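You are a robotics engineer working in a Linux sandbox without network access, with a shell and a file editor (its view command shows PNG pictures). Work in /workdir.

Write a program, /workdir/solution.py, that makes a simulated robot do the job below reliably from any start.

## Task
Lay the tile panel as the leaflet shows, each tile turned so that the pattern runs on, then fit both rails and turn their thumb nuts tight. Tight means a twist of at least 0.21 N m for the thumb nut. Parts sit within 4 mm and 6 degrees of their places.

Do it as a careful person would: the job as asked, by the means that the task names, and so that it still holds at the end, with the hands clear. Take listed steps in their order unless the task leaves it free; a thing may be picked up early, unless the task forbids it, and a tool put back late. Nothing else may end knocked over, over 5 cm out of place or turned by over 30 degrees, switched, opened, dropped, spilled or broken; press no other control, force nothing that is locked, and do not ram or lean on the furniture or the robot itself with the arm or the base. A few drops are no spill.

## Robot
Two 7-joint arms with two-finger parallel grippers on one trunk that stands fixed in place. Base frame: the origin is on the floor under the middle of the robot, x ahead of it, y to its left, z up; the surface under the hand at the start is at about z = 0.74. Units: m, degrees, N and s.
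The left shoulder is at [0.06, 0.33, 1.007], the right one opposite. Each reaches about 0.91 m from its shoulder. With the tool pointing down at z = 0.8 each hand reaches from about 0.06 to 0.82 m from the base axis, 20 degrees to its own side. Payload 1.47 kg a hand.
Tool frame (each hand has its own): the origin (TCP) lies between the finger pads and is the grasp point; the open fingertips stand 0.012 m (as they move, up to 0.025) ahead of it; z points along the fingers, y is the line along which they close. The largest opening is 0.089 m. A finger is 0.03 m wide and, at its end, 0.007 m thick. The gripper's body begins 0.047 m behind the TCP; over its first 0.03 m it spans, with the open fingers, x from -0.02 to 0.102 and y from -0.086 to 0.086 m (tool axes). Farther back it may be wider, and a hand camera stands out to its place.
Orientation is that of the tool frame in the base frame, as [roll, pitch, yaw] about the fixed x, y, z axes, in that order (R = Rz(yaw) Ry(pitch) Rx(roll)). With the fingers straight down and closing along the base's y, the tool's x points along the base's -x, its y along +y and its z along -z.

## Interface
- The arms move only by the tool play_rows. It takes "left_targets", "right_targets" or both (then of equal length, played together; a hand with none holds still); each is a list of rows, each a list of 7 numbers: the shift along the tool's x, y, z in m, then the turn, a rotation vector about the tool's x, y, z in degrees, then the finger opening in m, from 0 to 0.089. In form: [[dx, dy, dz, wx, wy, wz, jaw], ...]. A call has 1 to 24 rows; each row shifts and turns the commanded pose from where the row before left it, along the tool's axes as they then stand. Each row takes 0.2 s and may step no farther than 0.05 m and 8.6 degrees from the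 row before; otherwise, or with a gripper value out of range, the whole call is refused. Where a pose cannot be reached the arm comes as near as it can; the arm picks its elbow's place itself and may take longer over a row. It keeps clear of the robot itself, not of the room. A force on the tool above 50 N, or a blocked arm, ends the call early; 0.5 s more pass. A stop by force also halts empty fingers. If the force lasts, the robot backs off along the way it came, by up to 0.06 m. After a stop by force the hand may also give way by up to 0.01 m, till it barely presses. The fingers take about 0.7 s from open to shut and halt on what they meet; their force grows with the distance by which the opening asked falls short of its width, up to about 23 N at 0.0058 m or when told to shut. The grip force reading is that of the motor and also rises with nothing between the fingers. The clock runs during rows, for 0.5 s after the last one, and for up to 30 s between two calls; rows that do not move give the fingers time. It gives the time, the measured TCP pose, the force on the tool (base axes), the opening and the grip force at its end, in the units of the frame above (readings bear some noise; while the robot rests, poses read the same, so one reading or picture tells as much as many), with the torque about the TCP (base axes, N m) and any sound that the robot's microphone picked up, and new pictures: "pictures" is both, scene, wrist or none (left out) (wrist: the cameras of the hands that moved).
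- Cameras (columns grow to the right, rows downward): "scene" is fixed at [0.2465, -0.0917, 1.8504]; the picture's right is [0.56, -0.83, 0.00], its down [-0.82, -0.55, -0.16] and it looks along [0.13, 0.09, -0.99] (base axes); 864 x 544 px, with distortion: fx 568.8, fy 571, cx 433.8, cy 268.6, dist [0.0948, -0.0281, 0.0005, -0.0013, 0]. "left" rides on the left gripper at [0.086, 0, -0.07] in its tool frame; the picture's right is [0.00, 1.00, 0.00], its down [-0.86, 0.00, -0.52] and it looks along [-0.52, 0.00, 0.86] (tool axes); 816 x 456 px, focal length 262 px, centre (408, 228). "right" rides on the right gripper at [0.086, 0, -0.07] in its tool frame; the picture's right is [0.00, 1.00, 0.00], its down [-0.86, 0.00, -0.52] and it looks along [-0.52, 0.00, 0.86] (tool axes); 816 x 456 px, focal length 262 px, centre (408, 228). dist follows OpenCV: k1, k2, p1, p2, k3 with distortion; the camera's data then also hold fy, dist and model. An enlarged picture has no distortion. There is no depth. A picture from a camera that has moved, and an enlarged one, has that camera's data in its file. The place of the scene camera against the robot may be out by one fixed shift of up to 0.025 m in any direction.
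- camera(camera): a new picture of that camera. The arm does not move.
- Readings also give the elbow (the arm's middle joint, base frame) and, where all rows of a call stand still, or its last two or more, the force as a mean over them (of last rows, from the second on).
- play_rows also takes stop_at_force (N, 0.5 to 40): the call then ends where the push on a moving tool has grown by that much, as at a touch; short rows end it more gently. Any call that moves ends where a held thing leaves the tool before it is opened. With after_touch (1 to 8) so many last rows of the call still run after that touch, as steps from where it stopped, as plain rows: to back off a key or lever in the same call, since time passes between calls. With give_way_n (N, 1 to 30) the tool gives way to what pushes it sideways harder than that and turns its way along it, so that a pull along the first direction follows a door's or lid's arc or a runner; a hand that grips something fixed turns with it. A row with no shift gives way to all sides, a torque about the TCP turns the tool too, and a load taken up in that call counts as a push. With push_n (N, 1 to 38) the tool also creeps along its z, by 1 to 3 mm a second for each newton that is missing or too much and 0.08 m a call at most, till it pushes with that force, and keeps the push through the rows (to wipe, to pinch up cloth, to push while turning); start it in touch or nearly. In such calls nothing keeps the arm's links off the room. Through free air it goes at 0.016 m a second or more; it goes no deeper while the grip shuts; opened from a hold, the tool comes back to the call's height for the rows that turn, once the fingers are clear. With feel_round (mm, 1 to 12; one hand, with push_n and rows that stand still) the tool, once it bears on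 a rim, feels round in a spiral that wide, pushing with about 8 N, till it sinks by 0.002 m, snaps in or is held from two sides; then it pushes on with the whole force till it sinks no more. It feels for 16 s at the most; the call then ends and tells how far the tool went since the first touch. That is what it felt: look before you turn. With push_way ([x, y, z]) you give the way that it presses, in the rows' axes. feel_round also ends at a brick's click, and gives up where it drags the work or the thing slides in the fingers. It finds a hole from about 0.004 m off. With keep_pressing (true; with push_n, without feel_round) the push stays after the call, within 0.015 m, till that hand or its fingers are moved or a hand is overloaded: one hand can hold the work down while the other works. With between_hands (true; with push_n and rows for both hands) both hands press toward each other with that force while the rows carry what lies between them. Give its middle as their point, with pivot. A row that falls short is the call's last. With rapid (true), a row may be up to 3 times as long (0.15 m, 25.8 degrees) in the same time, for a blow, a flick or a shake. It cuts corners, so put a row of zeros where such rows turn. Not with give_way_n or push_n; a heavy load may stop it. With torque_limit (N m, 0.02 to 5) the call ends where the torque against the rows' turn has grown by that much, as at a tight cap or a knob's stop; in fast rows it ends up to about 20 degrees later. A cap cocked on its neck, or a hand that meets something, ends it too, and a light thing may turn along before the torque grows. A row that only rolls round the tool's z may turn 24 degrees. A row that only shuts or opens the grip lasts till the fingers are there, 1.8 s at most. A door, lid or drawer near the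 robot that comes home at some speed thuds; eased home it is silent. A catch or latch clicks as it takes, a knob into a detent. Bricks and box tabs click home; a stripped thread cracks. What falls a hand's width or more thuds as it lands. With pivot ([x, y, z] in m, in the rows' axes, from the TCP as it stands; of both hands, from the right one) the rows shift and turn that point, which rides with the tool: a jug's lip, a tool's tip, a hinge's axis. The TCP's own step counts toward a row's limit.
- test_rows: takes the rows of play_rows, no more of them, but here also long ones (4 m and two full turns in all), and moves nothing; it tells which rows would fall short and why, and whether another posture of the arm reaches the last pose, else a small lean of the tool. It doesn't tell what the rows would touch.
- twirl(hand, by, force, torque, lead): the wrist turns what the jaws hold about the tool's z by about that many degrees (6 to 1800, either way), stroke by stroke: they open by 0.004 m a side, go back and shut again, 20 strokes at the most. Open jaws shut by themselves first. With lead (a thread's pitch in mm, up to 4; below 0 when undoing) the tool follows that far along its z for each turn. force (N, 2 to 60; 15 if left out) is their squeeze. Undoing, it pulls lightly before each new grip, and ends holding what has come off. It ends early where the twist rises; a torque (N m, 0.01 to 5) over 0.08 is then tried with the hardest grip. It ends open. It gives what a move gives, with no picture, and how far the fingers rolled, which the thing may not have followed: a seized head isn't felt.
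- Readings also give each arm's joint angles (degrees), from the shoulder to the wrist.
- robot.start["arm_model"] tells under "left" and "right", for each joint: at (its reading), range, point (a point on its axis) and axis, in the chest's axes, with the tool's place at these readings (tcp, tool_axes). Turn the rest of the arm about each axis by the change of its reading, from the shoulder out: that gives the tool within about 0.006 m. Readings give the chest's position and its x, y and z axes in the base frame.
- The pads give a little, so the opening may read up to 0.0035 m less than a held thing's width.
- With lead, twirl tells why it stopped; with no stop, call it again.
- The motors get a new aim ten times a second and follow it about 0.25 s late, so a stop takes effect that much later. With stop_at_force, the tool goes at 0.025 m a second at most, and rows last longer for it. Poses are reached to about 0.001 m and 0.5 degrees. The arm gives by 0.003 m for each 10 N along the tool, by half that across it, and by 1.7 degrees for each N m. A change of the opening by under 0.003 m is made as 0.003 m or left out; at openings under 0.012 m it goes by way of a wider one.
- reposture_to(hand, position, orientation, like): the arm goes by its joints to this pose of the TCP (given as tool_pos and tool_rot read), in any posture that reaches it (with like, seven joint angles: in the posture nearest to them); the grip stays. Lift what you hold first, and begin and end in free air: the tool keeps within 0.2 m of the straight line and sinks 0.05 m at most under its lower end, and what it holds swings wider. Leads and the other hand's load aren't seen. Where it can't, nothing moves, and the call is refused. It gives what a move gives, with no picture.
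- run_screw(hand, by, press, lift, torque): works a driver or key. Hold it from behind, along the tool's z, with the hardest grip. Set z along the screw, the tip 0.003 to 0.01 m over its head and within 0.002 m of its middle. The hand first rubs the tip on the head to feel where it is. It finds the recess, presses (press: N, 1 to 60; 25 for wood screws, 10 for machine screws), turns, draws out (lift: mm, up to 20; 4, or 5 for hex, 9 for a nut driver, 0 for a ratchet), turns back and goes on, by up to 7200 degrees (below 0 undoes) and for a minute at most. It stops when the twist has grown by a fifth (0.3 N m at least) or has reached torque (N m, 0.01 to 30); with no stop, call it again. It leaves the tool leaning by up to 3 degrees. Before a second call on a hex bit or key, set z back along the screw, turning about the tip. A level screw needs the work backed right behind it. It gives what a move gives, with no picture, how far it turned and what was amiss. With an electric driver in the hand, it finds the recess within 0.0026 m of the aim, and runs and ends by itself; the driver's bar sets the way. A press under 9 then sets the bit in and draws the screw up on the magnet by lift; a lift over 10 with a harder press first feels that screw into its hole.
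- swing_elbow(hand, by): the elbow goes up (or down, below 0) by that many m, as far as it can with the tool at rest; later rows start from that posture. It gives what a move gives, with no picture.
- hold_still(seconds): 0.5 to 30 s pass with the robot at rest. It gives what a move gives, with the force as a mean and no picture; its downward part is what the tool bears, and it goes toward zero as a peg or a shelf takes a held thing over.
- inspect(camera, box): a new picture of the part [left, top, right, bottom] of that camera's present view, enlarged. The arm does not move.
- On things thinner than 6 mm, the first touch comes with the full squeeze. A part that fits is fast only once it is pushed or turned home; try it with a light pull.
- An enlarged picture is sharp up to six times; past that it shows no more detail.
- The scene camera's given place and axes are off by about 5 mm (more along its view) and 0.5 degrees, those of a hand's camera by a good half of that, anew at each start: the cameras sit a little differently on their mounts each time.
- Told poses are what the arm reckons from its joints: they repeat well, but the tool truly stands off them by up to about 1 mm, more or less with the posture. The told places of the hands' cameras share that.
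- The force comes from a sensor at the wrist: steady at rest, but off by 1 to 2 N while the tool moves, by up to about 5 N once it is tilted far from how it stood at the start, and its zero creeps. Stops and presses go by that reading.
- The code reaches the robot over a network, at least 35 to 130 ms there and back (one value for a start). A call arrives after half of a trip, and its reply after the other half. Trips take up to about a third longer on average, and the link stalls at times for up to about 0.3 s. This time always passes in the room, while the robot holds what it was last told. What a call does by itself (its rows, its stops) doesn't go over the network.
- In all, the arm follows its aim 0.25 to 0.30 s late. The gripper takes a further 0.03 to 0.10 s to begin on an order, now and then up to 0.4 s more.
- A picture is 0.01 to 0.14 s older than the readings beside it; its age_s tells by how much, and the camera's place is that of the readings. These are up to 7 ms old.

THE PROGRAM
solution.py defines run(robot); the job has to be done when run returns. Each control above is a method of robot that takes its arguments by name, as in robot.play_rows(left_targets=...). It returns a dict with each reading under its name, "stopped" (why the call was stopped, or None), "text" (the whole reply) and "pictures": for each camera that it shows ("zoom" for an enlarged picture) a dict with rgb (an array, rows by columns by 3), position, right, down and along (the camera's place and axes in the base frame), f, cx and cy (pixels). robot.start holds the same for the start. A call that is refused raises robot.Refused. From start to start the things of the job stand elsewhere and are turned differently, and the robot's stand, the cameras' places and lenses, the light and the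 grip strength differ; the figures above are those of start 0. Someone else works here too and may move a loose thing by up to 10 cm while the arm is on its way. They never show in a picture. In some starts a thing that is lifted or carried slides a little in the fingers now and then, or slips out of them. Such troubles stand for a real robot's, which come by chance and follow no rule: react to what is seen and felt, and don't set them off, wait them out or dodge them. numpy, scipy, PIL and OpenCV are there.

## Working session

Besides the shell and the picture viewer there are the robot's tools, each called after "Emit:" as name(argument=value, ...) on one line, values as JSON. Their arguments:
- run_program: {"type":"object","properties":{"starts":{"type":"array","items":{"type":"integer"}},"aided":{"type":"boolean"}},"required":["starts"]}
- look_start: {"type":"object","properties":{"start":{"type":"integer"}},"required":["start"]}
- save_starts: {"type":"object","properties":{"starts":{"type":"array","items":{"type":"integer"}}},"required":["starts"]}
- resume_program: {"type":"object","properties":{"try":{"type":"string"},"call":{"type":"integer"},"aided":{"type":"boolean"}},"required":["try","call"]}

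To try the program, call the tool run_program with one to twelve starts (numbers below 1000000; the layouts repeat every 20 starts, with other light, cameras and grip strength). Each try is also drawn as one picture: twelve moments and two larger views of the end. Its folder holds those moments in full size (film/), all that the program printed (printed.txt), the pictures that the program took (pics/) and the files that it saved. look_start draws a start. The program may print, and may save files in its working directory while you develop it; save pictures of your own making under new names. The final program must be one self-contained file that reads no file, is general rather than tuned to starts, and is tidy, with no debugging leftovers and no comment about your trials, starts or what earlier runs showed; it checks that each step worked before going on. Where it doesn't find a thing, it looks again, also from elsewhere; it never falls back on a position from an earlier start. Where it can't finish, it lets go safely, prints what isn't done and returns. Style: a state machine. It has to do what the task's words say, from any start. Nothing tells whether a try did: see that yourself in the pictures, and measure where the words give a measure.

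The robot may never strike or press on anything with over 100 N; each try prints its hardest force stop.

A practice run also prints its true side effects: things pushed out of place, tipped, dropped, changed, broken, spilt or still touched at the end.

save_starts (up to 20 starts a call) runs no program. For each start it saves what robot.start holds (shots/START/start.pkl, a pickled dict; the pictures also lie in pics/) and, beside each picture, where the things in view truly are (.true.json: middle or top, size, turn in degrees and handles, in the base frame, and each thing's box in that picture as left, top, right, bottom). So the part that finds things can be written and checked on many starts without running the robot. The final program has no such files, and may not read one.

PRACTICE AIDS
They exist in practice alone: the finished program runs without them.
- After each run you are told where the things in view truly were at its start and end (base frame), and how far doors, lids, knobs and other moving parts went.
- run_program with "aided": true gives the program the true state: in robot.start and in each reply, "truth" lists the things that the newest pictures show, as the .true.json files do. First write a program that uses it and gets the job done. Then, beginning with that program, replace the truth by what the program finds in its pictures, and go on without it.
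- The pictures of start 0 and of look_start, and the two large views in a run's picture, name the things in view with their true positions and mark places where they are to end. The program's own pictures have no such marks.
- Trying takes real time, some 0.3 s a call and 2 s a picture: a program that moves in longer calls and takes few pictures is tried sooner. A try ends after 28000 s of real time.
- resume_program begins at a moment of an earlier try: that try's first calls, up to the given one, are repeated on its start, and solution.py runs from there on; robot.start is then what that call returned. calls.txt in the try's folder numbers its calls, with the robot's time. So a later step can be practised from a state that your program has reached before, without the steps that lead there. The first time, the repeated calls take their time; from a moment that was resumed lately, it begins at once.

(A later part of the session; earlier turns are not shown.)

```bash
cd /workdir && cat src/p1_geom.py src/p2_fit.py src/p3_tile.py
```

```text
"""Lays the tile panel row by row, fits both rails and turns both thumb nuts tight.

Lengths are in metres and angles in degrees unless a name says otherwise.  A pose is a
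4 x 4 matrix.  The panel's frame has its origin on the plate, in the middle of the tile
field, x toward the far fixed rail and y toward the left one.  Every loose part has its
origin in the middle of its top face, with z out of that face.
"""
import copy
import itertools
from dataclasses import dataclass

import cv2
import numpy as np
from scipy.spatial.transform import Rotation

MM = 0.001
TABLE_Z = 0.74
BOARD_H, PLATE_H = 12 * MM, 12 * MM
BOARD_HALF = (0.165, 0.42)
FIELD = 101.5 * MM                    # half the width of the tile field
BAR_W, BAR_H = 22 * MM, 10 * MM       # the fixed rails and the corner block
PLATE = FIELD + BAR_W
POST_LINE, PIN_AT = 112.7 * MM, 85 * MM
STUD_H, PIN_H = 22 * MM, 13 * MM
TILE, TILE_H = 50 * MM, 16 * MM
RAIL_L, RAIL_W, RAIL_H, RAIL_BORE = 202 * MM, 21 * MM, 10 * MM, 3.5 * MM
NUT_R, NUT_DISC, NUT_H, NUT_BOSS, NUT_BORE = 14 * MM, 11 * MM, 19 * MM, 8 * MM, 3.2 * MM
NUT_FLATS = 27 * MM
NUT_LEAD = 1 * MM
NUT_AIM, NUT_TIGHT = 0.3, 0.26        # N m: what a nut is turned to, and has to stand afterward
LEAFLET_HALF = (0.21, 0.21)           # half its width, and its height; it leans by 45 degrees
JAW_OPEN = 0.089
FINGER = 13.3 * MM                    # a finger's thickness behind its thin end
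COLOURS = ("red", "blue", "orange")


# ---------------------------------------------------------------- geometry

def rotv(v):
    return cv2.Rodrigues(np.asarray(v, float).reshape(3, 1))[0]


def logr(R):
    return Rotation.from_matrix(R).as_rotvec()


def rz(deg):
    return rotv([0, 0, np.radians(deg)])


def ry(deg):
    return rotv([0, np.radians(deg), 0])


def pose(p=(0, 0, 0), R=None):
    T = np.eye(4)
    T[:3, 3] = p
    if R is not None:
        T[:3, :3] = R
    return T


def inv(T):
    return pose(-T[:3, :3].T @ T[:3, 3], T[:3, :3].T)


def apply(T, P):
    return np.asarray(P, float) @ T[:3, :3].T + T[:3, 3]


def shifted(T, d):
    return pose(T[:3, 3] + d, T[:3, :3])


def nudged(T, x):
    """T moved by x[:3] and turned by x[3:6] (radians), both along its own axes."""
    return T @ pose(x[:3], rotv(x[3:6]))


def yaw_of(T):
    return np.degrees(np.arctan2(T[1, 0] - T[0, 1], T[0, 0] + T[1, 1]))


def tilt_of(T):
    return np.degrees(np.arccos(np.clip(T[2, 2], -1, 1)))


def turn_between(A, B):
    return np.degrees(np.linalg.norm(logr(A[:3, :3].T @ B[:3, :3])))


def apart(A, B):
    return np.linalg.norm(A[:2, 3] - B[:2, 3])


def unit(v):
    return v / np.maximum(np.linalg.norm(v, axis=-1, keepdims=True), 1e-12)


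def wrap(deg, period=360):
    return (deg + period / 2) % period - period / 2


def ramp(x, zero, one):
    return np.clip((x - zero) / (one - zero), 0, 1)


def grid(*axes):
    return np.stack(np.meshgrid(*axes, indexing="ij"), -1).reshape(-1, len(axes))


UP = np.array([0.0, 0.0, 1.0])
FLIP = np.diag([1.0, -1.0, -1.0])     # a tool that points down, its camera toward +x


def hand_axes(heading, lean=0.0):
    """A downward tool with its camera toward heading; lean raises the camera's side."""
    return rz(heading) @ ry(-lean) @ FLIP


# ---------------------------------------------------------------- pictures and edge fitting

CAMERA_MOUNT = pose([0.086, 0, -0.07], ry(-31.14) @ rz(90))
LEVEL = dict(lift=0.05 * MM, lean=0.05)     # a fit that keeps a pose's height and tilt


class Picture:
    """A hand camera's picture with the pose of the tool that took it."""

    def __init__(self, shot, tool, mount, jaw, gain=1.0):
        self.f, self.centre = shot["f"], np.array([shot["cx"], shot["cy"]])
        rgb = np.asarray(shot["rgb"])
        self.rgb = cv2.GaussianBlur(rgb.astype(np.float32), (0, 0), 0.7) * gain
        self.size = np.array(rgb.shape[1::-1])
        self.tool, self.mount, self.jaw, self.gain = tool, mount, jaw, gain
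        self.blurs = {}

    def recoloured(self, rgb):
        view = copy.copy(self)
        view.rgb, view.blurs = np.float32(rgb), {}
        return view

    def blanked(self, mask, things):
        """A mask without what the things cover; each is given by its corners."""
        mask = np.uint8(mask)
        for corners in things:
            if self.shows(np.vstack([corners, corners.mean(0)])).any():
                uv = np.clip(self.project(corners), -5000, 5000)
                cv2.fillConvexPoly(mask, cv2.convexHull(np.int32(uv)), 0)
        return mask

    def blurred(self, sigma):
        if sigma not in self.blurs:
            self.blurs[sigma] = cv2.GaussianBlur(self.rgb, (0, 0), sigma)
        return self.blurs[sigma]

    @property
    def camera(self):
        return self.tool @ self.mount

    def project(self, P, camera=None):
        C = apply(inv(self.camera if camera is None else camera), P)
        return self.f * C[..., :2] / np.maximum(C[..., 2:], 1e-3) + self.centre - 0.5

    def on_plane(self, uv, z):
        ray = np.append((np.asarray(uv) + 0.5 - self.centre) / self.f, 1)
        ray, eye = self.camera[:3, :3] @ ray, self.camera[:3, 3]
        return eye + ray * (z - eye[2]) / ray[2]

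    def shows(self, P, margin=3):
        """Which points lie in the picture and are not behind a finger."""
        uv = self.project(P)
        inside = np.all((uv > margin) & (uv < self.size - 1 - margin), -1)
        eye = self.mount[:3, 3]
        ray = apply(inv(self.tool), P) - eye
        for x in (0.016, 0.0, -0.016):
            share = (x - eye[0]) / np.minimum(ray[..., 0], -1e-9)
            hit = eye + ray * share[..., None]
            back = tip_reach(self.jaw) + 1.5 * MM - hit[..., 2]
            out = np.abs(hit[..., 1]) - self.jaw / 2
            wide = np.where(back < 0.018, 0.009, 0.016 + 0.6 * np.maximum(back - 0.035, 0))
            inner = np.where(back < 0.045, -1.5 * MM, -0.03)
            inside &= ~((share < 1) & (back > 0) & (out > inner) & (out < wide))
        return inside

    def sample(self, uv, image=None):
        image = self.rgb if image is None else image
        flat = np.float32(uv).reshape(-1, uv.shape[-2], 2)
        out = cv2.remap(image, flat, None, cv2.INTER_LINEAR, borderMode=cv2.BORDER_REPLICATE)
        return out.reshape(uv.shape[:-1] + image.shape[2:])

    def scale_at(self, p):
        """Pixels for one metre at the point p."""
        return self.f / np.linalg.norm(self.camera[:3, 3] - p)


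def tip_reach(jaw):
    """How far the fingertips stand ahead of the TCP at an opening."""
    return np.interp(jaw, [0, 0.015, 0.027, 0.05, 0.06, 0.07, 0.08, 0.089],
                     [0.0249, 0.0255, 0.0253, 0.0231, 0.0213, 0.0189, 0.0158, 0.0124])


def edge(a, b, tone, step):
    """Rows of (point, direction, tone) along a to b; the tone is stronger on the left."""
    a, b = (np.append(p, 0.0)[:3] for p in (a, b))
    n = max(1, int(np.linalg.norm(b - a) / step))
    t = (np.arange(n) + 1) / (n + 1)
    return np.hstack([a + t[:, None] * (b - a), np.tile(np.r_[unit(b - a), tone], (n, 1))])


def chain(points, tone, step):
    return np.vstack([edge(a, b, tone, step) for a, b in zip(points, points[1:])])


def arc(centre, radius, tone, n, first=0, last=360):
    """Like edge, anticlockwise round a centre; the tone is stronger inside."""
    a = np.radians(first + (last - first) * (np.arange(n) + 0.5) / n)
    out = np.c_[np.cos(a), np.sin(a), 0 * a]
    return np.hstack([np.append(centre, 0.0)[:3] + radius * out, np.cross(UP, out),
                      np.tile(tone, (n, 1))])


def find_edges(pic, T, edges, reach):
    """Searches across each model edge for its step in the picture.

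    Returns the model points, the picture's normals, the pixels found and their weights.
    """
    P = apply(T, edges[:, :3])
    scale = pic.scale_at(T[:3, 3])
    keep = pic.shows(P)
    edges, P = edges[keep], P[keep]
    edges[edges[:, 6:9].sum(1) < 0, 3:9] *= -1
    if len(P) == 0:
        return np.zeros((0, 3)), np.zeros((0, 2)), np.zeros((0, 2)), np.zeros(0)
    uv = pic.project(P)
    along = unit(pic.project(P + 1e-4 * edges[:, 3:6] @ T[:3, :3].T) - uv)
    left = np.c_[along[:, 1], -along[:, 0]]
    span = max(reach * scale, 2.0)
    step = max(0.5, span / 24)
    s = np.arange(-np.ceil(span / step) - 3, np.ceil(span / step) + 4) * step
    line = uv[:, None] + s[None, :, None] * left[:, None]
    side = max(1.0, 0.4 * MM * scale) * along[:, None]
    colours = sum(pic.sample(line + k * side) for k in (-1, 0, 1)) / 3
    tone = np.einsum("nsc,nc->ns", colours, edges[:, 6:9])
    rise = tone[:, 4:] + tone[:, 3:-1] - tone[:, 1:-3] - tone[:, :-4]
    s = s[2:-2]
    k = 1 + np.argmax((rise * (1 - 0.4 * (s / s[-1]) ** 2))[:, 1:-1], 1)
    lo, peak, hi = (rise[np.arange(len(k)), k + j] for j in (-1, 0, 1))
    fine = np.clip(0.5 * (lo - hi) / np.minimum(lo - 2 * peak + hi, -1e-6), -1, 1)
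    weight = np.clip(peak / max(0.6 * np.percentile(peak, 75), 6.0), 0, 1) ** 2
    return edges[:, :3], left, uv + (s[k] + fine * step)[:, None] * left, weight


def least_squares(residuals, x, slack, weight, width):
    """Robust Gauss-Newton; slack is how far each unknown is expected to stray from zero."""
    for _ in range(3):
        r = residuals(x)
        J = np.stack([(residuals(x + 1e-6 * e) - r) / 1e-6 for e in np.eye(len(x))], 1)
        w = weight / (1 + (r / width) ** 2) ** 2 / width ** 2
        H = J.T @ (J * w[:, None]) + np.diag(1 / slack ** 2)
        x = x - np.linalg.solve(H, J.T @ (w * r) + x / slack ** 2)
    return x


def fit_pose(pics, model, T, reaches, shift=0.01, lift=0.01, lean=20.0, turn=20.0, mount=None):
    """Moves the pose T until the edges of model(eye) lie on the steps in the pictures.

    The bright side of every edge may bloom by one common width, which is fitted as well.
    With mount (slack in metres and degrees), the camera's seat on the hand is fitted too.
    Returns the pose, the share of the model's edges that agree, and the camera's seat.
    """
    slack = [shift, shift, lift, *np.radians([*np.broadcast_to(lean, 2), turn]), 0.3]
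    if mount:
        slack += [mount[0]] * 3 + [np.radians(mount[1])] * 3
    x = np.zeros(len(slack))
    seat = pics[0].mount.copy()

    def seat_at(x):
        return nudged(seat, x[7:]) if mount else seat

    def residuals(x):
        at, mounted = nudged(T, x), seat_at(x)
        return np.concatenate([
            np.sum(n * (pic.project(apply(at, P), pic.tool @ (mounted if mount else pic.mount))
                        - uv), 1) + x[6] for pic, (P, n, uv, _) in zip(pics, found)])

    for reach in reaches:
        at = nudged(T, x)
        if mount:
            for pic in pics:
                pic.mount = seat_at(x)
        found = [find_edges(pic, at, model(apply(inv(at), pic.camera[:3, 3])), reach)
                 for pic in pics]
        weight = np.concatenate([f[3] for f in found])
        if len(weight) < 12:
            return T, 0.0, seat
        scale = np.concatenate([np.full(len(f[3]), pic.scale_at(at[:3, 3]))
                                for pic, f in zip(pics, found)])
        x = least_squares(residuals, x, np.array(slack), weight,
                          np.maximum(0.45 * reach * scale, 0.7))
    near = np.abs(residuals(x)) < np.maximum(0.45 * reaches[-1] * scale, 0.7)
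    return nudged(T, x), float(np.mean(near & (weight > 0.1))), seat_at(x)


class Look:
    """Points on a thing and their colours; a shaded look ignores soft shadows across it."""

    def __init__(self, points, colours, blur, shaded=False):
        self.points, self.blur = points, blur
        x, y = points[:, :2].T / np.abs(points).max()
        trends = [np.tile(channel, len(x)) for channel in np.eye(3)]
        if shaded:
            trends += [np.repeat(t, 3) for t in (x, y, x * x, x * y, y * y)]
        self.trends = np.linalg.qr(np.array(trends).T)[0]
        self.wanted = self.pattern(np.reshape(colours, (1, -1)))[0]

    def pattern(self, colours):
        tones = np.log(colours + 20.0)
        return unit(tones - tones @ self.trends @ self.trends.T)

    def match(self, pic, poses):
        """The correlation with the picture, for each of a stack of poses."""
        sigma = max(0.5, self.blur * pic.scale_at(poses[:, :3, 3].mean(0)))
        image, out = pic.blurred(round(2 * sigma) / 2), []
        for part in np.array_split(poses, 1 + len(poses) // 2000):
            P = self.points @ part[:, :3, :3].transpose(0, 2, 1) + part[:, None, :3, 3]
            seen = pic.sample(pic.project(P), image)
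            out.append(self.pattern(seen.reshape(len(part), -1)) @ self.wanted)
        return np.concatenate(out)


def variants(T, shifts, turns):
    """T under every one of the shifts and rotation vectors (degrees), along its own axes."""
    out = np.tile(np.eye(4), (len(shifts), len(turns), 1, 1))
    out[:, :, :3, 3] = np.asarray(shifts)[:, None]
    out[:, :, :3, :3] = Rotation.from_rotvec(turns, degrees=True).as_matrix()
    return T @ out.reshape(-1, 4, 4)


def climb(pic, look, T, shift, turn, free=(1, 1, 0, 0, 0, 1)):
    """Pattern search along the free axes for the pose near T that matches a look best."""
    steps = np.diag(free)[np.flatnonzero(free)] * np.repeat([shift, np.radians(turn)], 3)
    steps = np.vstack([np.zeros(6), steps, -steps])
    for size in (1, 0.5):
        for _ in range(12):
            tries = np.array([nudged(T, size * step) for step in steps])
            scores = look.match(pic, tries)
            T = tries[np.argmax(scores)]
            if np.argmax(scores) == 0:
                break
    return T, scores.max()


def search(pic, look, mask, z, step, turns, least, most=24):
    """Yields poses on the plane z, on the mask's pixels, that resemble a look: best first."""
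    points = grid(*[np.arange(-0.4, 0.4, step)] * 2, [0]) + [*pic.camera[:2, 3], z]
    points = points[pic.shows(points)]
    if len(points):
        points = points[pic.sample(pic.project(points)[:, None], np.uint8(mask))[:, 0] > 0]
    if len(points) == 0:
        return
    tries = variants(pose(), points[::1 + len(points) * len(turns) // 90000], turns)
    scores = look.match(pic, tries)
    for _ in range(most):
        if scores.max() < least:
            return
        T = tries[np.argmax(scores)]
        scores[np.linalg.norm(tries[:, :3, 3] - T[:3, 3], axis=1) < 0.02] = 0
        yield T


def support(frame, p):
    """The height of the plate, the board or the table, whichever lies under the point p."""
    local = np.abs(apply(inv(frame), p)[:2])
    return frame[2, 3] - PLATE_H * (local.max() > PLATE) - BOARD_H * np.any(local > BOARD_HALF)


def resting(pic, T, frame, height):
    """T moved along the line of sight till a part of that height lies flat on its support."""
    for z in frame[2, 3] - np.array([0, PLATE_H, PLATE_H + BOARD_H]):
        p = pic.on_plane(pic.project(T[:3, 3]), z + height)
        if abs(support(frame, p) - z) < MM:
            return pose(p, rz(yaw_of(T)))
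    return None


# ---------------------------------------------------------------- tiles
# A tile's +x side (blue) or +x+y corner (red, orange) belongs toward the panel's rim.

STRIPE = (11.35 * MM, 19.1 * MM)
DOT_AT, DOT_R = -8.65 * MM, 9.65 * MM
WEDGES = ((1.95 * MM, 24.95 * MM), (-14.2 * MM, 9.9 * MM))     # apex x, half of the base
SUN_R, HALO_R, VALLEY_R, RAY_R = 18.8 * MM, 23.9 * MM, 34.2 * MM, 51.2 * MM
PAINT = {"red": (185, 72, 58), "blue": (92, 168, 208), "orange": (228, 142, 52),
         "white": (240, 230, 208), "dark": (80, 78, 76), "wood": (240, 196, 122),
         "plate": (168, 153, 128), "board": (132, 96, 72)}


def star():
    a = np.radians(np.arange(0, 91, 15))
    r = np.where(np.arange(7) % 2, RAY_R, VALLEY_R)
    return np.c_[r * np.cos(a), r * np.sin(a)] - TILE / 2


def tile_edges(colour):
    def tone(inner, outer):
        return unit(np.subtract(PAINT[inner], PAINT[outer]).astype(float))

    h, step = TILE / 2, 2.2 * MM
    white, paint = tone("white", colour), tone(colour, "white")
    if colour == "red":
        parts = [chain([(s, -h), (s, s), (-h, s)], t, step)
                 for s, t in zip(STRIPE, (paint, white))]
        parts.append(arc((DOT_AT, DOT_AT), DOT_R, white, 32))
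    elif colour == "blue":
        parts = [edge((s, -h), (s, h), t, step) for s, t in zip(STRIPE, (paint, white))]
        parts += [chain([(-h, -base), (apex, 0), (-h, base)], t, step)
                  for (apex, base), t in zip(WEDGES, (white, tone("dark", "white")))]
    else:
        parts = [chain(star(), paint, step), arc((-h, -h), HALO_R, white, 16, 4, 86),
                 arc((-h, -h), SUN_R, tone("dark", "white"), 14, 4, 86)]
    edges = np.vstack(parts)
    return edges[np.abs(edges[:, :2]).max(1) < h - 1.5 * MM]


def tile_face(colour, x, y):
    """The colours at points of a tile's top face."""
    face = np.tile(np.float32(PAINT[colour]), (len(x), 1))
    if colour == "red":
        rim = np.maximum(x, y)
        face[(rim > STRIPE[0]) & (rim < STRIPE[1])] = PAINT["white"]
        face[np.hypot(x - DOT_AT, y - DOT_AT) < DOT_R] = PAINT["white"]
    elif colour == "blue":
        face[(x > STRIPE[0]) & (x < STRIPE[1])] = PAINT["white"]
        for (apex, base), paint in zip(WEDGES, ("white", "dark")):
            face[np.abs(y) < (apex - x) * base / (apex + TILE / 2)] = PAINT[paint]
    else:
        r = np.hypot(x + TILE / 2, y + TILE / 2)
        a = np.degrees(np.arctan2(y + TILE / 2, x + TILE / 2))
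        rim = 1 / np.interp(a, np.arange(0, 91, 15), 1 / np.hypot(*(star() + TILE / 2).T))
        face[(r > rim) | (r < HALO_R)] = PAINT["white"]
        face[r < SUN_R] = PAINT["dark"]
    return face


def tile_outline(colour):
    """The stretches of a tile's border at which its main paint meets whatever lies beyond."""
    h, paint = TILE / 2, "white" if colour == "orange" else colour
    edges = chain([(h, -h), (h, h), (-h, h), (-h, -h), (h, -h)],
                  unit(np.subtract(PAINT[paint], PAINT["plate" if colour == "red" else "dark"])),
                  2.2 * MM)
    inside = tile_face(colour, *(0.94 * edges[:, :2]).T)
    return edges[np.all(inside == PAINT[paint], 1)]


def tile_look(colour, n):
    """An n x n grid of points on a tile's top face and the colours round them."""
    x, y = grid(*[(np.arange(8 * n) + 0.5 - 4 * n) * (TILE - 3 * MM) / (8 * n)] * 2).T
    points, colours = (values.reshape(n, 8, n, 8, 3).mean((1, 3)).reshape(-1, 3)
                       for values in (np.c_[x, y, 0 * x], tile_face(colour, x, y)))
    return Look(points, colours, 0.3 * TILE / n, shaded=True)


TILE_EDGES = {c: tile_edges(c) for c in COLOURS}
TILE_OUTLINED = {c: np.vstack([TILE_EDGES[c], tile_outline(c)]) for c in COLOURS}
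TILE_LOOKS = {c: tile_look(c, 14) for c in COLOURS}
TILE_GLANCES = {c: tile_look(c, 8) for c in COLOURS}
LEANING = np.degrees([logr(rz(bearing) @ ry(38) @ rz(turn))
                      for bearing, turn in grid(np.arange(0, 360, 45), np.arange(0, 360, 18))])


def fit_tile(pic, colour, T, level=False):
    """Refines a tile's pose, which keeps its height and tilt if level; None if it isn't there."""
    look = TILE_LOOKS[colour]
    T, match = climb(pic, look, T, 2 * MM, 6, (1, 1, 0, 0, 0, 1) if level else (1,) * 6)
    if match < 0.5:
        return None
    T, agree, _ = fit_pose([pic], lambda eye: TILE_EDGES[colour], T,
                           np.array([2.5, 1.5, 1, 0.7]) * MM,
                           **(LEVEL if level else dict(lift=0.02)))
    return T if agree > (0.88 if level else 0.75) and look.match(pic, T[None])[0] > 0.65 else None


def settle_tilt(pic, frame, colour, T):
    """A small face looks much the same tilted to either side of the line of sight.

    Of the two poses, this gives the one that suits the tile's outline and its support better.
    """
    sight = unit(T[:3, 3] - pic.camera[:3, 3])
    mirrored = pose(T[:3, 3], (np.eye(3) - 2 * np.outer(sight, sight)) @ T[:3, :3] * [1, 1, -1])
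    results = []
    for U in (T, mirrored):
        U, agree, _ = fit_pose([pic], lambda eye: TILE_OUTLINED[colour], U,
                               np.array([2.5, 2, 1.5, 1, 0.7]) * MM, lift=0.02)
        sunk = max(support(frame, p) - p[2] for p in corners_of(colour, U))
        results.append((agree - 10 * max(0, sunk - 3 * MM), U))
    return max(results, key=lambda result: result[0])[1]


def paint_masks(pic, window):
    """Where each paint may be; in strong light orange pales to the hue of wood, beside white."""
    r, g, b = np.moveaxis(pic.rgb + 4, -1, 0)
    white = cv2.dilate(np.uint8((b > 0.82 * g) & (g > 190)), np.ones((window // 2,) * 2, np.uint8))
    return {"red": (r > (1.65 - 0.25 * ramp(r, 200, 245)) * g) & (b > 0.6 * g) & (r > 40),
            "blue": (b > (1.2 - 0.1 * ramp(b, 200, 245)) * r) & (g > 1.1 * r) & (b > 40),
            "orange": ((r > 1.4 * g) & (b < 0.62 * g) & (r > 50))
            | ((r > 200) & (b < 0.74 * g) & (white > 0))}


def find_tiles(pic, frame, colours, guesses, others):
    """The tiles of those colours whose top face the picture shows, as (colour, pose).

    Flat tiles are sought first, then the guesses are tried.  Paint that is left over, outside
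    the corners of the other things, is searched for tiles that lean steeply.
    """
    found, z = [], frame[2, 3] - PLATE_H + TILE_H
    window = int(0.04 * pic.f / (pic.camera[2, 3] - z))

    def hunt(colour, mask, turns, most):
        mask = cv2.blur(np.float32(mask), (window, window)) > 0.16
        for T in search(pic, TILE_GLANCES[colour], mask, z, 4 * MM, turns, 0.45, most):
            add(colour, T)

    def add(colour, T):
        if any(np.linalg.norm(pic.project(T[:3, 3]) - pic.project(U[:3, 3])) < 0.5 * window
               and c == colour for c, U in found):
            return
        T = fit_tile(pic, colour, T)
        if T is None:
            return
        level = lying_flat(colour, T)
        if level is None:
            T = settle_tilt(pic, frame, colour, T)
            level = lying_flat(colour, T)
        T = T if level is None else level
        if abs(T[2, 3] - z) < 0.06 and tilt_of(T) < 70 and not any(
                np.all(np.abs(apply(inv(U), T[:3, 3])) < (TILE / 2, TILE / 2, 0.012))
                for _, U in found):
            found.append((colour, T))

    def lying_flat(colour, T):
        level = resting(pic, T, frame, TILE_H) if tilt_of(T) < 12 else None
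        return None if level is None else fit_tile(pic, colour, level, level=True)

    masks = {colour: mask for colour, mask in paint_masks(pic, window).items()
             if colour in colours}
    for colour, mask in masks.items():
        hunt(colour, mask, grid([0], [0], np.arange(0, 360, 15)), 24)
    for guess in guesses:
        add(*guess)
    for colour, mask in masks.items():
        hunt(colour, pic.blanked(mask, others + [corners_of(*tile) for tile in found]), LEANING, 4)
    return found
```

```bash
cd /workdir && cat src/p4_frame.py src/p5_parts.py src/p6_arm.py
```

```text
# ---------------------------------------------------------------- the frame

WOOD_TONE, PLATE_TONE = unit(np.array([1, 0.7, 0.1])), unit(np.array([0.4, 0.6, 0.6]))


def frame_look():
    points = grid(*[np.array([-138, -112.5, -88, -55, -20, 20, 55, 88, 112.5, 138]) * MM] * 2, [0])
    far, near = points[:, :2].max(1), points[:, :2].min(1)
    colours = np.tile(np.float32(PAINT["plate"]), (len(points), 1))
    wood = (far > FIELD) | (far < -FIELD)
    colours[wood], points[wood, 2] = PAINT["wood"], BAR_H
    board = np.maximum(far, -near) > PLATE
    colours[board], points[board, 2] = PAINT["board"], 0
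    keep = ~board | (np.abs(points[:, :2]).min(1) < 0.07)
    return Look(points[keep], colours[keep], 4 * MM)


def frame_edges():
    """The outer edges of the fixed bars, their inner edges and the plate's two open edges."""
    o, f, h, step = PLATE - 0.1 * MM, FIELD + 0.15 * MM, BAR_H, 4 * MM
    return (np.vstack([edge((o, -0.07, h), (o, 0.07, h), WOOD_TONE, step),
                       edge((0.07, o, h), (-0.07, o, h), WOOD_TONE, step)]),
            np.vstack([edge((f, 0.09, h), (f, -0.09, h), WOOD_TONE, 2 * step),
                       edge((-0.09, f, h), (0.09, f, h), WOOD_TONE, 2 * step)]),
            np.vstack([edge((-o, 0.07, 0), (-o, -0.07, 0), PLATE_TONE, step),
                       edge((-0.07, -o, 0), (0.07, -o, 0), PLATE_TONE, step)]))


BAR_EDGES, FIELD_EDGES, PLATE_EDGES = frame_edges()
FRAME_EDGES = np.vstack([BAR_EDGES, FIELD_EDGES, PLATE_EDGES])
FRAME_LOOK = frame_look()


def find_frame(pic):
    z = TABLE_Z + BOARD_H + PLATE_H
    tries = variants(pose(), grid(np.arange(0.3, 0.7, 0.01), np.arange(-0.3, 0.3, 0.01), [z]),
                     grid([0], [0], np.arange(-40, 41, 8)))
    T = tries[np.argmax(FRAME_LOOK.match(pic, tries))]
    T, match = climb(pic, FRAME_LOOK, T, 4 * MM, 3)
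    T, agree, _ = fit_pose([pic], lambda eye: FRAME_EDGES, T, np.array([8, 5, 3, 2, 1.5]) * MM,
                           lean=1.0)
    return pose(T[:3, 3], rz(yaw_of(T))) if match > 0.7 and agree > 0.6 else None


def white_balance(pic, frame):
    """Gains for red, green and blue that give the bare plate its usual hue."""
    points = apply(frame, grid(*[np.linspace(-0.08, 0.08, 9)] * 2, [0]))
    seen = np.median(pic.sample(pic.project(points[pic.shows(points)])), 0)
    return np.float32(np.array([1.12, 1, 0.86]) * seen[1] / seen)


# ---------------------------------------------------------------- rails and the leaflet

def rail_edges():
    x, y, step = RAIL_L / 2, RAIL_W / 2, 3 * MM
    return np.vstack([chain([(x, -y), (x, y), (-x, y), (-x, -y), (x, -y)], WOOD_TONE, step)]
                     + [arc((k * PIN_AT, 0), RAIL_BORE, -WOOD_TONE, 20) for k in (-1, 0, 1)])


def rail_look(along, holes, blur):
    """A rail's face and what lies round it, sampled at those places along it."""
    wood = grid(along, [-6.5 * MM, 6.5 * MM], [0])
    beside = np.vstack([grid(along, [-0.018, 0.018], [0]), grid(holes, [-MM, MM], [0]),
                        grid([-0.106, 0.106], [-6 * MM, 0, 6 * MM], [0])])
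    colours = [PAINT["wood"]] * len(wood) + [PAINT["board"]] * len(beside)
    return Look(np.vstack([wood, beside]), colours, blur)


RAIL_EDGES = rail_edges()
RAIL_GLANCE = rail_look(np.linspace(-0.095, 0.095, 14), [], 2.5 * MM)
RAIL_LOOK = rail_look([-0.096, -0.07, 0.07, 0.096], [-PIN_AT, 0, PIN_AT], MM)


def wood_view(pic):
    """A picture in which top faces of pale wood stand out, whatever they lie on."""
    r, g, b = np.moveaxis(pic.rgb + 4, -1, 0)
    wood = (ramp(b / g, 0.52, 0.6) * ramp(b / g - 0.08 * ramp(g, 190, 240), 0.78, 0.73)
            * ramp(r / g, 0.98, 1.03) * ramp(r / g, 1.38, 1.31) * ramp(g, 45, 70))
    window = 1 + int(0.012 * pic.f / (pic.camera[2, 3] - TABLE_Z))
    brightest = cv2.dilate(g * wood, np.ones((window, window), np.uint8))
    wood *= np.minimum(g / (brightest + 1), 1) ** 2
    return pic.recoloured(PAINT["board"]
                          + wood[..., None] * np.subtract(PAINT["wood"], PAINT["board"]))


def fit_rail(views, T, reaches=(6, 4, 2.5, 1.5, 1), **slack):
    """A rail's pose from the first of the views that shows its outline and holes, or None."""
    for view in views:
        U, agree, _ = fit_pose([view], lambda eye: RAIL_EDGES, T, np.array(reaches) * MM, **slack)
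        holes = apply(U, grid([-PIN_AT, 0, PIN_AT], [0], [0]))
        holes = holes[view.shows(holes)][:, None]
        if agree < 0.65 or len(holes) < 2:
            continue
        inner, outer = (
            view.sample(view.project(holes + arc((0, 0), r, UP, 12)[:, :3] @ U[:3, :3].T))
            [..., :2].mean((1, 2)) for r in (RAIL_BORE - MM, RAIL_BORE + 2.5 * MM))
        if np.all(inner < 0.88 * outer):
            return U
    return None


def find_rails(pic, frame, guesses, fitted, fixed):
    """The loose rails that a picture shows; fixed are the corners of wood that is none.

    On the dark board a rail is told by its brightness, on top of the tiles by its hue.
    """
    wood, found, z = wood_view(pic), [], frame[2, 3] - PLATE_H + RAIL_H
    green, window = pic.blurred(1.5)[..., 1], int(0.03 * pic.f / (pic.camera[2, 3] - z))
    bright = pic.blanked(green > 1.3 * cv2.erode(green, np.ones((window, window), np.uint8)), fixed)
    wooden = pic.blanked(wood.blurred(1.5)[..., 1] > 140, fixed)
    tries = [(wood, T) for T in guesses]
    for view, mask, lift in ((pic, bright, 0), (wood, wooden, 0), (wood, wooden, PLATE_H + TILE_H)):
        tries += [(view, T) for T in search(view, RAIL_GLANCE, mask, z + lift, 6 * MM,
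                                            grid([0], [0], np.arange(0, 180, 5)), 0.5, 16)]

    def known(T):
        return any(abs(wrap(yaw_of(T) - yaw_of(U), 180)) < 15 and np.all(np.abs(
            apply(inv(U), pic.on_plane(pic.project(T[:3, 3]), U[2, 3])))[:2] < (0.15, 0.015))
            for U in fitted + found)

    for view, T in tries:
        if known(T):
            continue
        T = climb(view, RAIL_GLANCE, T, 4 * MM, 2, (1, 1, 1, 0, 0, 1))[0]
        slid = variants(T, grid(np.arange(-20, 21, 2), [-2, 0, 2], [0]) * MM,
                        grid([0], [0], [-2, 0, 2]))
        T = fit_rail([pic, wood], slid[np.argmax(RAIL_LOOK.match(view, slid))], lean=(0.5, 8.0))
        if T is None or known(T) or not support(frame, T[:3, 3]) - 5 * MM < T[2, 3] < z + 0.05:
            continue
        level = resting(pic, T, frame, RAIL_H)
        if level is not None and tilt_of(T) < 3.5 and abs(level[2, 3] - T[2, 3]) < 6 * MM:
            level = fit_rail([pic, wood], level, (1.5, 1), **LEVEL)
            T = T if level is None else level
        found.append(T)
    return found


def leaflet_look():
    """Points on the leaning card, from the middle of its foot, and points just outside it."""
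    w, h = LEAFLET_HALF
    card = np.vstack([grid([0.012], np.linspace(-w + 0.012, w - 0.012, 14)),
                      grid(np.linspace(0.02, h, 8), [-w + 0.008, w - 0.008])])
    beside = np.vstack([grid([-0.012], np.linspace(-w, w, 14)),
                        grid(np.linspace(0.02, h, 8), [-w - 0.016, w + 0.016])])
    points = np.vstack([card, beside])
    colours = [PAINT["white"]] * len(card) + [PAINT["dark"]] * len(beside)
    return Look(np.c_[points, np.maximum(points[:, 0], 0)], colours, 6 * MM)


LEAFLET_LOOK = leaflet_look()


def find_leaflet(pic, frame):
    foot = frame[:3, 3] - (BOARD_H + PLATE_H) * UP
    tries = variants(pose(foot), grid(np.arange(0.15, 0.45, 0.012), np.arange(-0.36, 0.36, 0.012),
                                      [0]), grid([0], [0], np.arange(-48, 49, 4)))
    T = tries[np.argmax(LEAFLET_LOOK.match(pic, tries))]
    T, match = climb(pic, LEAFLET_LOOK, T, 6 * MM, 2)
    return T if match > 0.6 else None


# ---------------------------------------------------------------- thumb nuts

NUT_MIDDLE = np.array([0, 0, -0.4 * NUT_H])
NUT_BODIES = ((NUT_R - 0.2 * MM, 0.0, -NUT_DISC), (NUT_BOSS, -NUT_DISC, -NUT_H))
BRASS_LIT, BRASS_ANY = 1.47, 1.75     # red over green; orange paint and shaded brass lie between


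def brass_view(pic, reddest):
    """A picture whose channels are likeness to brass and brightness."""
    r, g, b = np.moveaxis(pic.rgb + 3, -1, 0)
    glare = (ramp(g, 190, 240) + 0.7 * ramp(g, 248, 256)) * ramp(r / g, 1.22, 1.12)
    clipped = ramp((pic.rgb / pic.gain)[..., 0], 243, 252)
    brass = (ramp(b / g - 0.2 * glare, 0.68, 0.48) * ramp(r / g, 0.85, 0.97)
             * ramp(r / g + 0.13 * clipped, reddest, reddest - 0.1))
    return pic.recoloured(np.dstack([100 * brass, 40 * np.log(g), 0 * g]))


def nut_edges(eye):
    """The nut's outline as seen from eye, and the mouth of its bore."""
    parts, bearing = [], np.degrees(np.arctan2(eye[1], eye[0]))
    for (radius, top, bottom), other in zip(NUT_BODIES, NUT_BODIES[::-1]):
        half = np.degrees(np.arccos(min(1, radius / max(np.hypot(*eye[:2]), 1e-6))))
        own = []
        for z, out in ((top, 1), (bottom, -1)):
            faces = (eye[2] - z) * out > 0
            first, last = (half, 360 - half) if faces else (-half, half)
            rim = arc((0, 0, z), radius, (1, 0, 0), int((last - first) * radius / 0.09) + 1,
                      bearing + first, bearing + last)
            rim[:, 3:6] *= np.sign(eye[2] - z)
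            own.append(rim)
        for side in (-1, 1) if half > 0 else ():
            x, y = radius * rz(bearing + side * half)[:2, 0]
            own.append(edge(*[(x, y, bottom), (x, y, top)][::side], (1, 0, 0), 1.5 * MM))
        own = np.vstack(own)
        sight = own[:, None, :3] + (np.arange(-30, 31)[:, None] * MM
                                    * unit(own[:, None, :3] - eye))
        parts.append(own[~np.any((np.hypot(sight[..., 0], sight[..., 1]) < other[0] + 0.5 * MM)
                                 & (sight[..., 2] < other[1]) & (sight[..., 2] > other[2]), 1)])
    for z, out in ((0, 1), (-NUT_H, -1)):
        if unit(eye - z * UP)[2] * out > 0.3:
            parts.append(arc((0, 0, z), NUT_BORE, (0, -out, 0), 20))
    return np.vstack(parts)


def nut_candidates(pic, z, others):
    """Places on the plane z of brass patches of a nut's size; others are known things' corners."""
    mask = pic.blanked(brass_view(pic, BRASS_LIT).rgb[..., 0] > 55, others)
    for step in (cv2.MORPH_OPEN, cv2.MORPH_CLOSE):
        mask = cv2.morphologyEx(mask, step, np.ones((4, 4), np.uint8))
    for outline in cv2.findContours(mask, cv2.RETR_EXTERNAL, cv2.CHAIN_APPROX_SIMPLE)[0]:
        middle, sides, _ = cv2.minAreaRect(outline)
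        p = pic.on_plane(middle, z)
        corners = np.float32([pic.on_plane(uv, z)[:2] for uv in cv2.convexHull(outline)[:, 0]])
        whole = outline.min() > 1 and np.all(outline.max((0, 1)) < pic.size - 2)
        if (whole and 2.5e-4 < cv2.contourArea(corners) < 1.4e-3 and min(sides) > 0.5 * max(sides)
                and np.linalg.norm(p[:2] - pic.camera[:2, 3]) < 0.45):
            yield p


def nut_outline(view, near):
    """The brass patch nearest to a point, as a mask at a quarter of the picture's size."""
    small = cv2.resize(view.rgb[..., 0], None, fx=0.25, fy=0.25, interpolation=cv2.INTER_AREA)
    contours, _ = cv2.findContours(cv2.morphologyEx(np.uint8(small > 50), cv2.MORPH_OPEN,
                                                    np.ones((3, 3), np.uint8)),
                                   cv2.RETR_EXTERNAL, cv2.CHAIN_APPROX_NONE)
    disc = np.pi * (NUT_R * view.scale_at(near) / 4) ** 2
    contours = [c for c in contours if 0.35 * disc < cv2.contourArea(c) < 1.8 * disc]
    if not contours:
        return None
    best = min(contours, key=lambda c: np.linalg.norm(4 * c.mean((0, 1)) - view.project(near)))
    return cv2.drawContours(np.zeros(small.shape, np.uint8), [best], 0, 1, -1)


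def nut_overlap(views, masks, T):
    """How well a nut at T covers the brass patches, from 0 to 1."""
    shares = []
    for view, mask in zip(views, masks):
        drawn = np.zeros_like(mask)
        for rims in NUT_RIMS:
            uv = np.int32(16 * (view.project(apply(T, rims)) - 1.5) / 4)
            cv2.fillConvexPoly(drawn, cv2.convexHull(uv), 1, shift=4)
        shares.append(cv2.countNonZero(drawn & mask) / max(1, cv2.countNonZero(drawn | mask)))
    return np.mean(shares)


NUT_RIMS = [np.vstack([arc((0, 0, z), radius, UP, 16)[:, :3] for z in ends])
            for radius, *ends in NUT_BODIES]


def fit_nut(pic, T, reaches, **slack):
    """Refines a nut's pose; None if it isn't there."""
    fits = [fit_pose([brass_view(pic, reddest)], nut_edges, T, np.array(reaches) * MM, turn=0.01,
                     **slack) for reddest in (BRASS_ANY, BRASS_LIT)]
    return next((T for T, agree, _ in fits if agree > 0.55), None)


def find_nut(pics, near, reddest):
    """The pose of the nut near a point, however it lies, from views of different sides."""
    views = [brass_view(pic, reddest) for pic in pics]
    masks = [nut_outline(view, near) for view in views]
    if any(mask is None for mask in masks):
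        return None
    across, sums = np.zeros((3, 3)), np.zeros(3)
    for view, mask in zip(views, masks):
        eye = view.camera[:3, 3]
        ray = unit(view.on_plane(4 * np.argwhere(mask).mean(0)[::-1] + 1.5, 0) - eye)
        across += np.eye(3) - np.outer(ray, ray)
        sums += eye - ray * (ray @ eye)
    middle = np.linalg.solve(across, sums)
    results = []
    for tilt in (0, 30, 55, 90, 125, 180):
        tries = [pose(middle, rz(bearing) @ ry(tilt)) @ pose(-NUT_MIDDLE)
                 for bearing in np.arange(0, 360 if tilt % 180 else 1, 15)]
        T = max(tries, key=lambda T: nut_overlap(views, masks, T))
        T, agree, _ = fit_pose(views, nut_edges, T, np.array([3, 2, 1.5, 1.4]) * MM, lean=15.0,
                               turn=0.01)
        results.append((agree + 2 * nut_overlap(views, masks, T), agree, T))
    score, agree, T = max(results, key=lambda result: result[0])
    return T if agree > 0.6 and score > 2.3 else None


# ---------------------------------------------------------------- the arms

WIDE_BOX = [130, 0, 686, 310]         # the part of a hand camera's view that is free of fingers
TRAVEL_Z = TABLE_Z + 0.16
WRIST = 0.3                           # from the TCP back to the wrist
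TOUCH = 4.0                           # N


class Setback(Exception):
    """A step did not work out; the job lets go safely, looks again and goes on."""


def path(A, B, spin=None, step=0.04):
    """Poses on the straight way from A to B; spin is the turn about the vertical to take."""
    spin = 0.0 if spin is None else spin
    rest = logr(A[:3, :3].T @ rz(-spin) @ B[:3, :3])
    shift = B[:3, 3] - A[:3, 3]
    n = int(np.ceil(max(np.linalg.norm(shift) / step, 1e-6,
                        (abs(spin) + np.degrees(np.linalg.norm(rest))) / 8)))
    return [pose(A[:3, 3] + t * shift, rz(t * spin) @ A[:3, :3] @ rotv(t * rest))
            for t in np.arange(1, n + 1) / n]


def backed(T, distance):
    """A tool pose drawn back along its fingers."""
    return shifted(T, -distance * T[:3, 2])


def raised(T, z):
    return shifted(T, max(0.0, z - T[2, 3]) * UP)


def view_pose(target, heading, lean, distance, above=15.0):
    """The tool pose that shows target so many degrees above the middle of the picture."""
    R = hand_axes(heading, lean)
    sight = R @ ry(above) @ CAMERA_MOUNT[:3, 2]
    return pose(np.asarray(target) - distance * sight - R @ CAMERA_MOUNT[:3, 3], R)


class Arm:
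    """One arm with its gripper and its camera."""

    def __init__(self, robot, side):
        self.robot, self.side, self.sign = robot, side, 1 if side == "left" else -1
        model = robot.start["arm_model"][side]
        chest = pose(robot.start["chest position"], np.array(robot.start["chest axes"]).T)
        self.zero, self.limits = np.radians(model["at"]), np.radians(model["range"])
        self.points = apply(chest, model["point"])
        self.axes = np.array(model["axis"]) @ chest[:3, :3].T
        self.home = chest @ pose(model["tcp"], np.array(model["tool_axes"]).T)
        self.mount, self.gain, self.frame = CAMERA_MOUNT, 1.0, None
        self.jaw, self.parked = JAW_OPEN, False
        self.read(robot.start)
        self.aim = self.tool

    def read(self, reply):
        turn = Rotation.from_euler("xyz", reply[self.side + "_tool_rot"], degrees=True)
        self.tool = pose(reply[self.side + "_tool_pos"], turn.as_matrix())
        self.joints = np.radians(reply[self.side + "_joint angles"])
        self.force = np.array(reply[self.side + "_wrist_force"])
        self.twist = np.dot(reply[self.side + "_torque"], self.tool[:3, 2])
        self.width = reply[self.side + "_grip_width"]
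        self.stopped = reply.get("stopped")

    def forward(self, q):
        """The tool's pose and the Jacobian at the joint angles q (radians)."""
        T, axes, points = np.eye(4), [], []
        for axis, point, angle in zip(self.axes, self.points, q - self.zero):
            axes.append(T[:3, :3] @ axis)
            points.append(apply(T, point))
            R = rotv(axis * angle)
            T = T @ pose(point - R @ point, R)
        T = T @ self.home
        return T, np.vstack([np.cross(axes, T[:3, 3] - np.array(points)).T, np.array(axes).T])

    def posture(self, T):
        """Joint angles, elbow up, that reach T clear of the other shoulder; or else None."""
        if apart(backed(T, WRIST), pose(self.points[0] * [1, -1, 1])) < 0.165:
            return None
        out = T[:3, 3] - self.points[0]
        q = np.array([np.arctan2(out[1], out[0]) * self.axes[0][2], 0.2, 0, 1.5, 0, 1.3, 0])
        at, J = self.forward(q)
        x = at[:3, :3].T @ T[:3, 0]
        q[6] = np.arctan2(x[1], x[0]) * np.sign(J[3:, 6] @ at[:3, 2])
        for _ in range(40):
            at, J = self.forward(q)
            error = np.r_[T[:3, 3] - at[:3, 3], 0.3 * logr(T[:3, :3] @ at[:3, :3].T), -0.02 * q[2]]
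            J = np.vstack([J[:3], 0.3 * J[3:], 0.02 * np.eye(7)[2]])
            step = np.linalg.solve(J.T @ J + 1e-4 * np.eye(7), J.T @ error)
            q += step * min(1, 0.4 / max(1e-9, np.abs(step).max()))
            q[6] = wrap(q[6], 2 * np.pi)
            q[:6] = np.clip(q[:6], self.limits[:6, 0] + 0.06, self.limits[:6, 1] - 0.06)
            if np.abs(step).max() < 2e-3:
                break
        inside = self.limits[6, 0] + 0.15 < q[6] < self.limits[6, 1] - 0.15
        return q if inside and q[3] > 0.4 and np.linalg.norm(error[:6]) < MM else None

    def reaches(self, *poses):
        return all(self.posture(T) is not None for T in poses)

    def spin_to(self, T):
        """The turn about the vertical that leads to T without passing the wrist's end stop."""
        q = self.posture(T)
        if q is None:
            raise Setback(f"the {self.side} arm can't reach that pose")
        by_joints = np.degrees(self.forward(self.joints)[1][5] @ (q - self.joints))
        return by_joints + wrap(yaw_of(T @ inv(self.aim)) - by_joints)

    def rows(self, poses):
        steps = [inv(A) @ B for A, B in zip([self.aim] + poses, poses)]
        return {self.side + "_targets": [
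            [*map(float, D[:3, 3]), *map(float, np.degrees(logr(D[:3, :3]))), self.jaw]
            for D in steps]}

    def could_play(self, poses):
        """Asks the robot whether the arm, as it now stands, would follow the poses."""
        some = [poses[i] for i in np.unique(np.linspace(0, len(poses) - 1, 24).astype(int))]
        return "fall short" not in self.robot.test_rows(**self.rows(some))["text"]

    def play(self, poses, **options):
        """Plays the poses as rows; tells whether they ran to their end."""
        self.parked = False
        for first in range(0, len(poses), 24):
            part = [self.aim] + poses[first:first + 24]
            self.read(self.robot.play_rows(**self.rows(part[1:]), **options))
            self.aim = part[-1]
            if self.stopped or "push_n" in options:
                self.aim = pose(self.tool[:3, 3], part[0][:3, :3])
                if turn_between(self.aim, self.tool) > 1.5:
                    self.aim = self.tool
            if self.stopped:
                return False
        return True

    def arrived(self):
        off, turned = self.tool[:3, 3] - self.aim[:3, 3], turn_between(self.tool, self.aim)
        if np.linalg.norm(off) > 1.2 * MM or turned > 0.6:
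            self.aim = self.tool
        if self.stopped or np.linalg.norm(off) > 6 * MM or turned > 4:
            raise Setback(f"the {self.side} arm did not arrive: {self.stopped or 'it fell short'}")

    def move(self, *targets, jaw=None, spin=None, step=0.04):
        """Goes through free air by way of the targets, and comes to rest."""
        self.jaw = self.jaw if jaw is None else float(jaw)
        poses = [self.aim]
        for T in targets:
            poses += path(poses[-1], T, spin, step) + [T]
        self.play(poses[1:])
        self.arrived()

    def rise(self, z, step=0.04):
        """Lifts the tool to z; an arm that is folded too far for that also goes outward."""
        away = unit((self.tool[:3, 3] - self.points[0]) * [1, 1, 0])
        for out in (0, 0.04, 0.04):
            if self.tool[2, 3] < z - 8 * MM:
                T = shifted(raised(self.aim, z), out * away)
                self.play(path(self.aim, T, step=step) + [T])
                self.aim = self.tool

    def feel(self, T, force=TOUCH, step=4 * MM):
        """Goes slowly toward T; tells whether something stopped the hand on the way."""
        return not self.play(path(self.aim, T, step=step), stop_at_force=force)

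    def grip(self, jaw):
        self.jaw = float(jaw)
        self.play([self.aim, self.aim])

    def twirl(self, turns):
        """Turns a nut on, or off if turns is negative, till it is tight or has come off."""
        way = float(np.sign(turns))
        options = dict(lead=way * NUT_LEAD / MM, **(dict(torque=NUT_AIM) if way > 0 else {}))
        for _ in range(6):
            reply = self.robot.twirl(hand=self.side, by=360 * way * min(way * turns, 3), **options)
            self.read(reply)
            turns -= way * abs(reply["fingers rolled"]) / 360
            if self.stopped or way * turns < 0.25:
                break
        self.aim, self.jaw = self.tool, 0 if self.width < NUT_FLATS + 3 * MM else self.width

    def holds(self, width):
        return self.jaw == 0 and width - 5 * MM < self.width < width + 3 * MM

    def travel(self, T, jaw=None):
        """Goes to T by way of a height that clears everything on the table."""
        high = raised(T, TRAVEL_Z)
        q = self.posture(high)
        if q is None:
            raise Setback(f"the {self.side} arm can't reach that pose")
        self.rise(TRAVEL_Z)
        self.read(self.robot.reposture_to(
            hand=self.side, position=high[:3, 3].tolist(), like=np.degrees(q).tolist(),
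            orientation=Rotation.from_matrix(T[:3, :3]).as_euler("xyz", degrees=True).tolist()))
        self.aim = high
        self.move(T, jaw=jaw)

    def park(self):
        if not self.parked:
            self.travel(pose([0.3, 0.55 * self.sign, TABLE_Z + 0.3], hand_axes(0)), JAW_OPEN)
            self.parked = True

    def picture(self, box=None):
        if box is None:
            shot = self.robot.camera(camera=self.side)["pictures"][self.side]
        else:
            shot = self.robot.inspect(camera=self.side, box=box)["pictures"]["zoom"]
        return Picture(shot, self.tool, self.mount, self.width, self.gain)

    def close_up(self, points, margin):
        """An enlarged picture of the points, with a margin (metres) round them."""
        view = self.robot.start["pictures"][self.side]
        size = np.array(np.shape(view["rgb"])[1::-1])
        seen = apply(inv(self.tool @ self.mount), np.atleast_2d(points))
        uv = view["f"] * seen[:, :2] / seen[:, 2:] + [view["cx"], view["cy"]]
        spare = view["f"] * margin / seen[:, 2:]
        low, high = (uv - spare).min(0), (uv + spare).max(0)
        half = size * np.clip(((high - low) / size).max(), 1 / 6, 1) / 2
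        middle = np.clip((low + high) / 2, half, size - half)
        return self.picture([int(v) for v in np.r_[middle - half, middle + half]])
```

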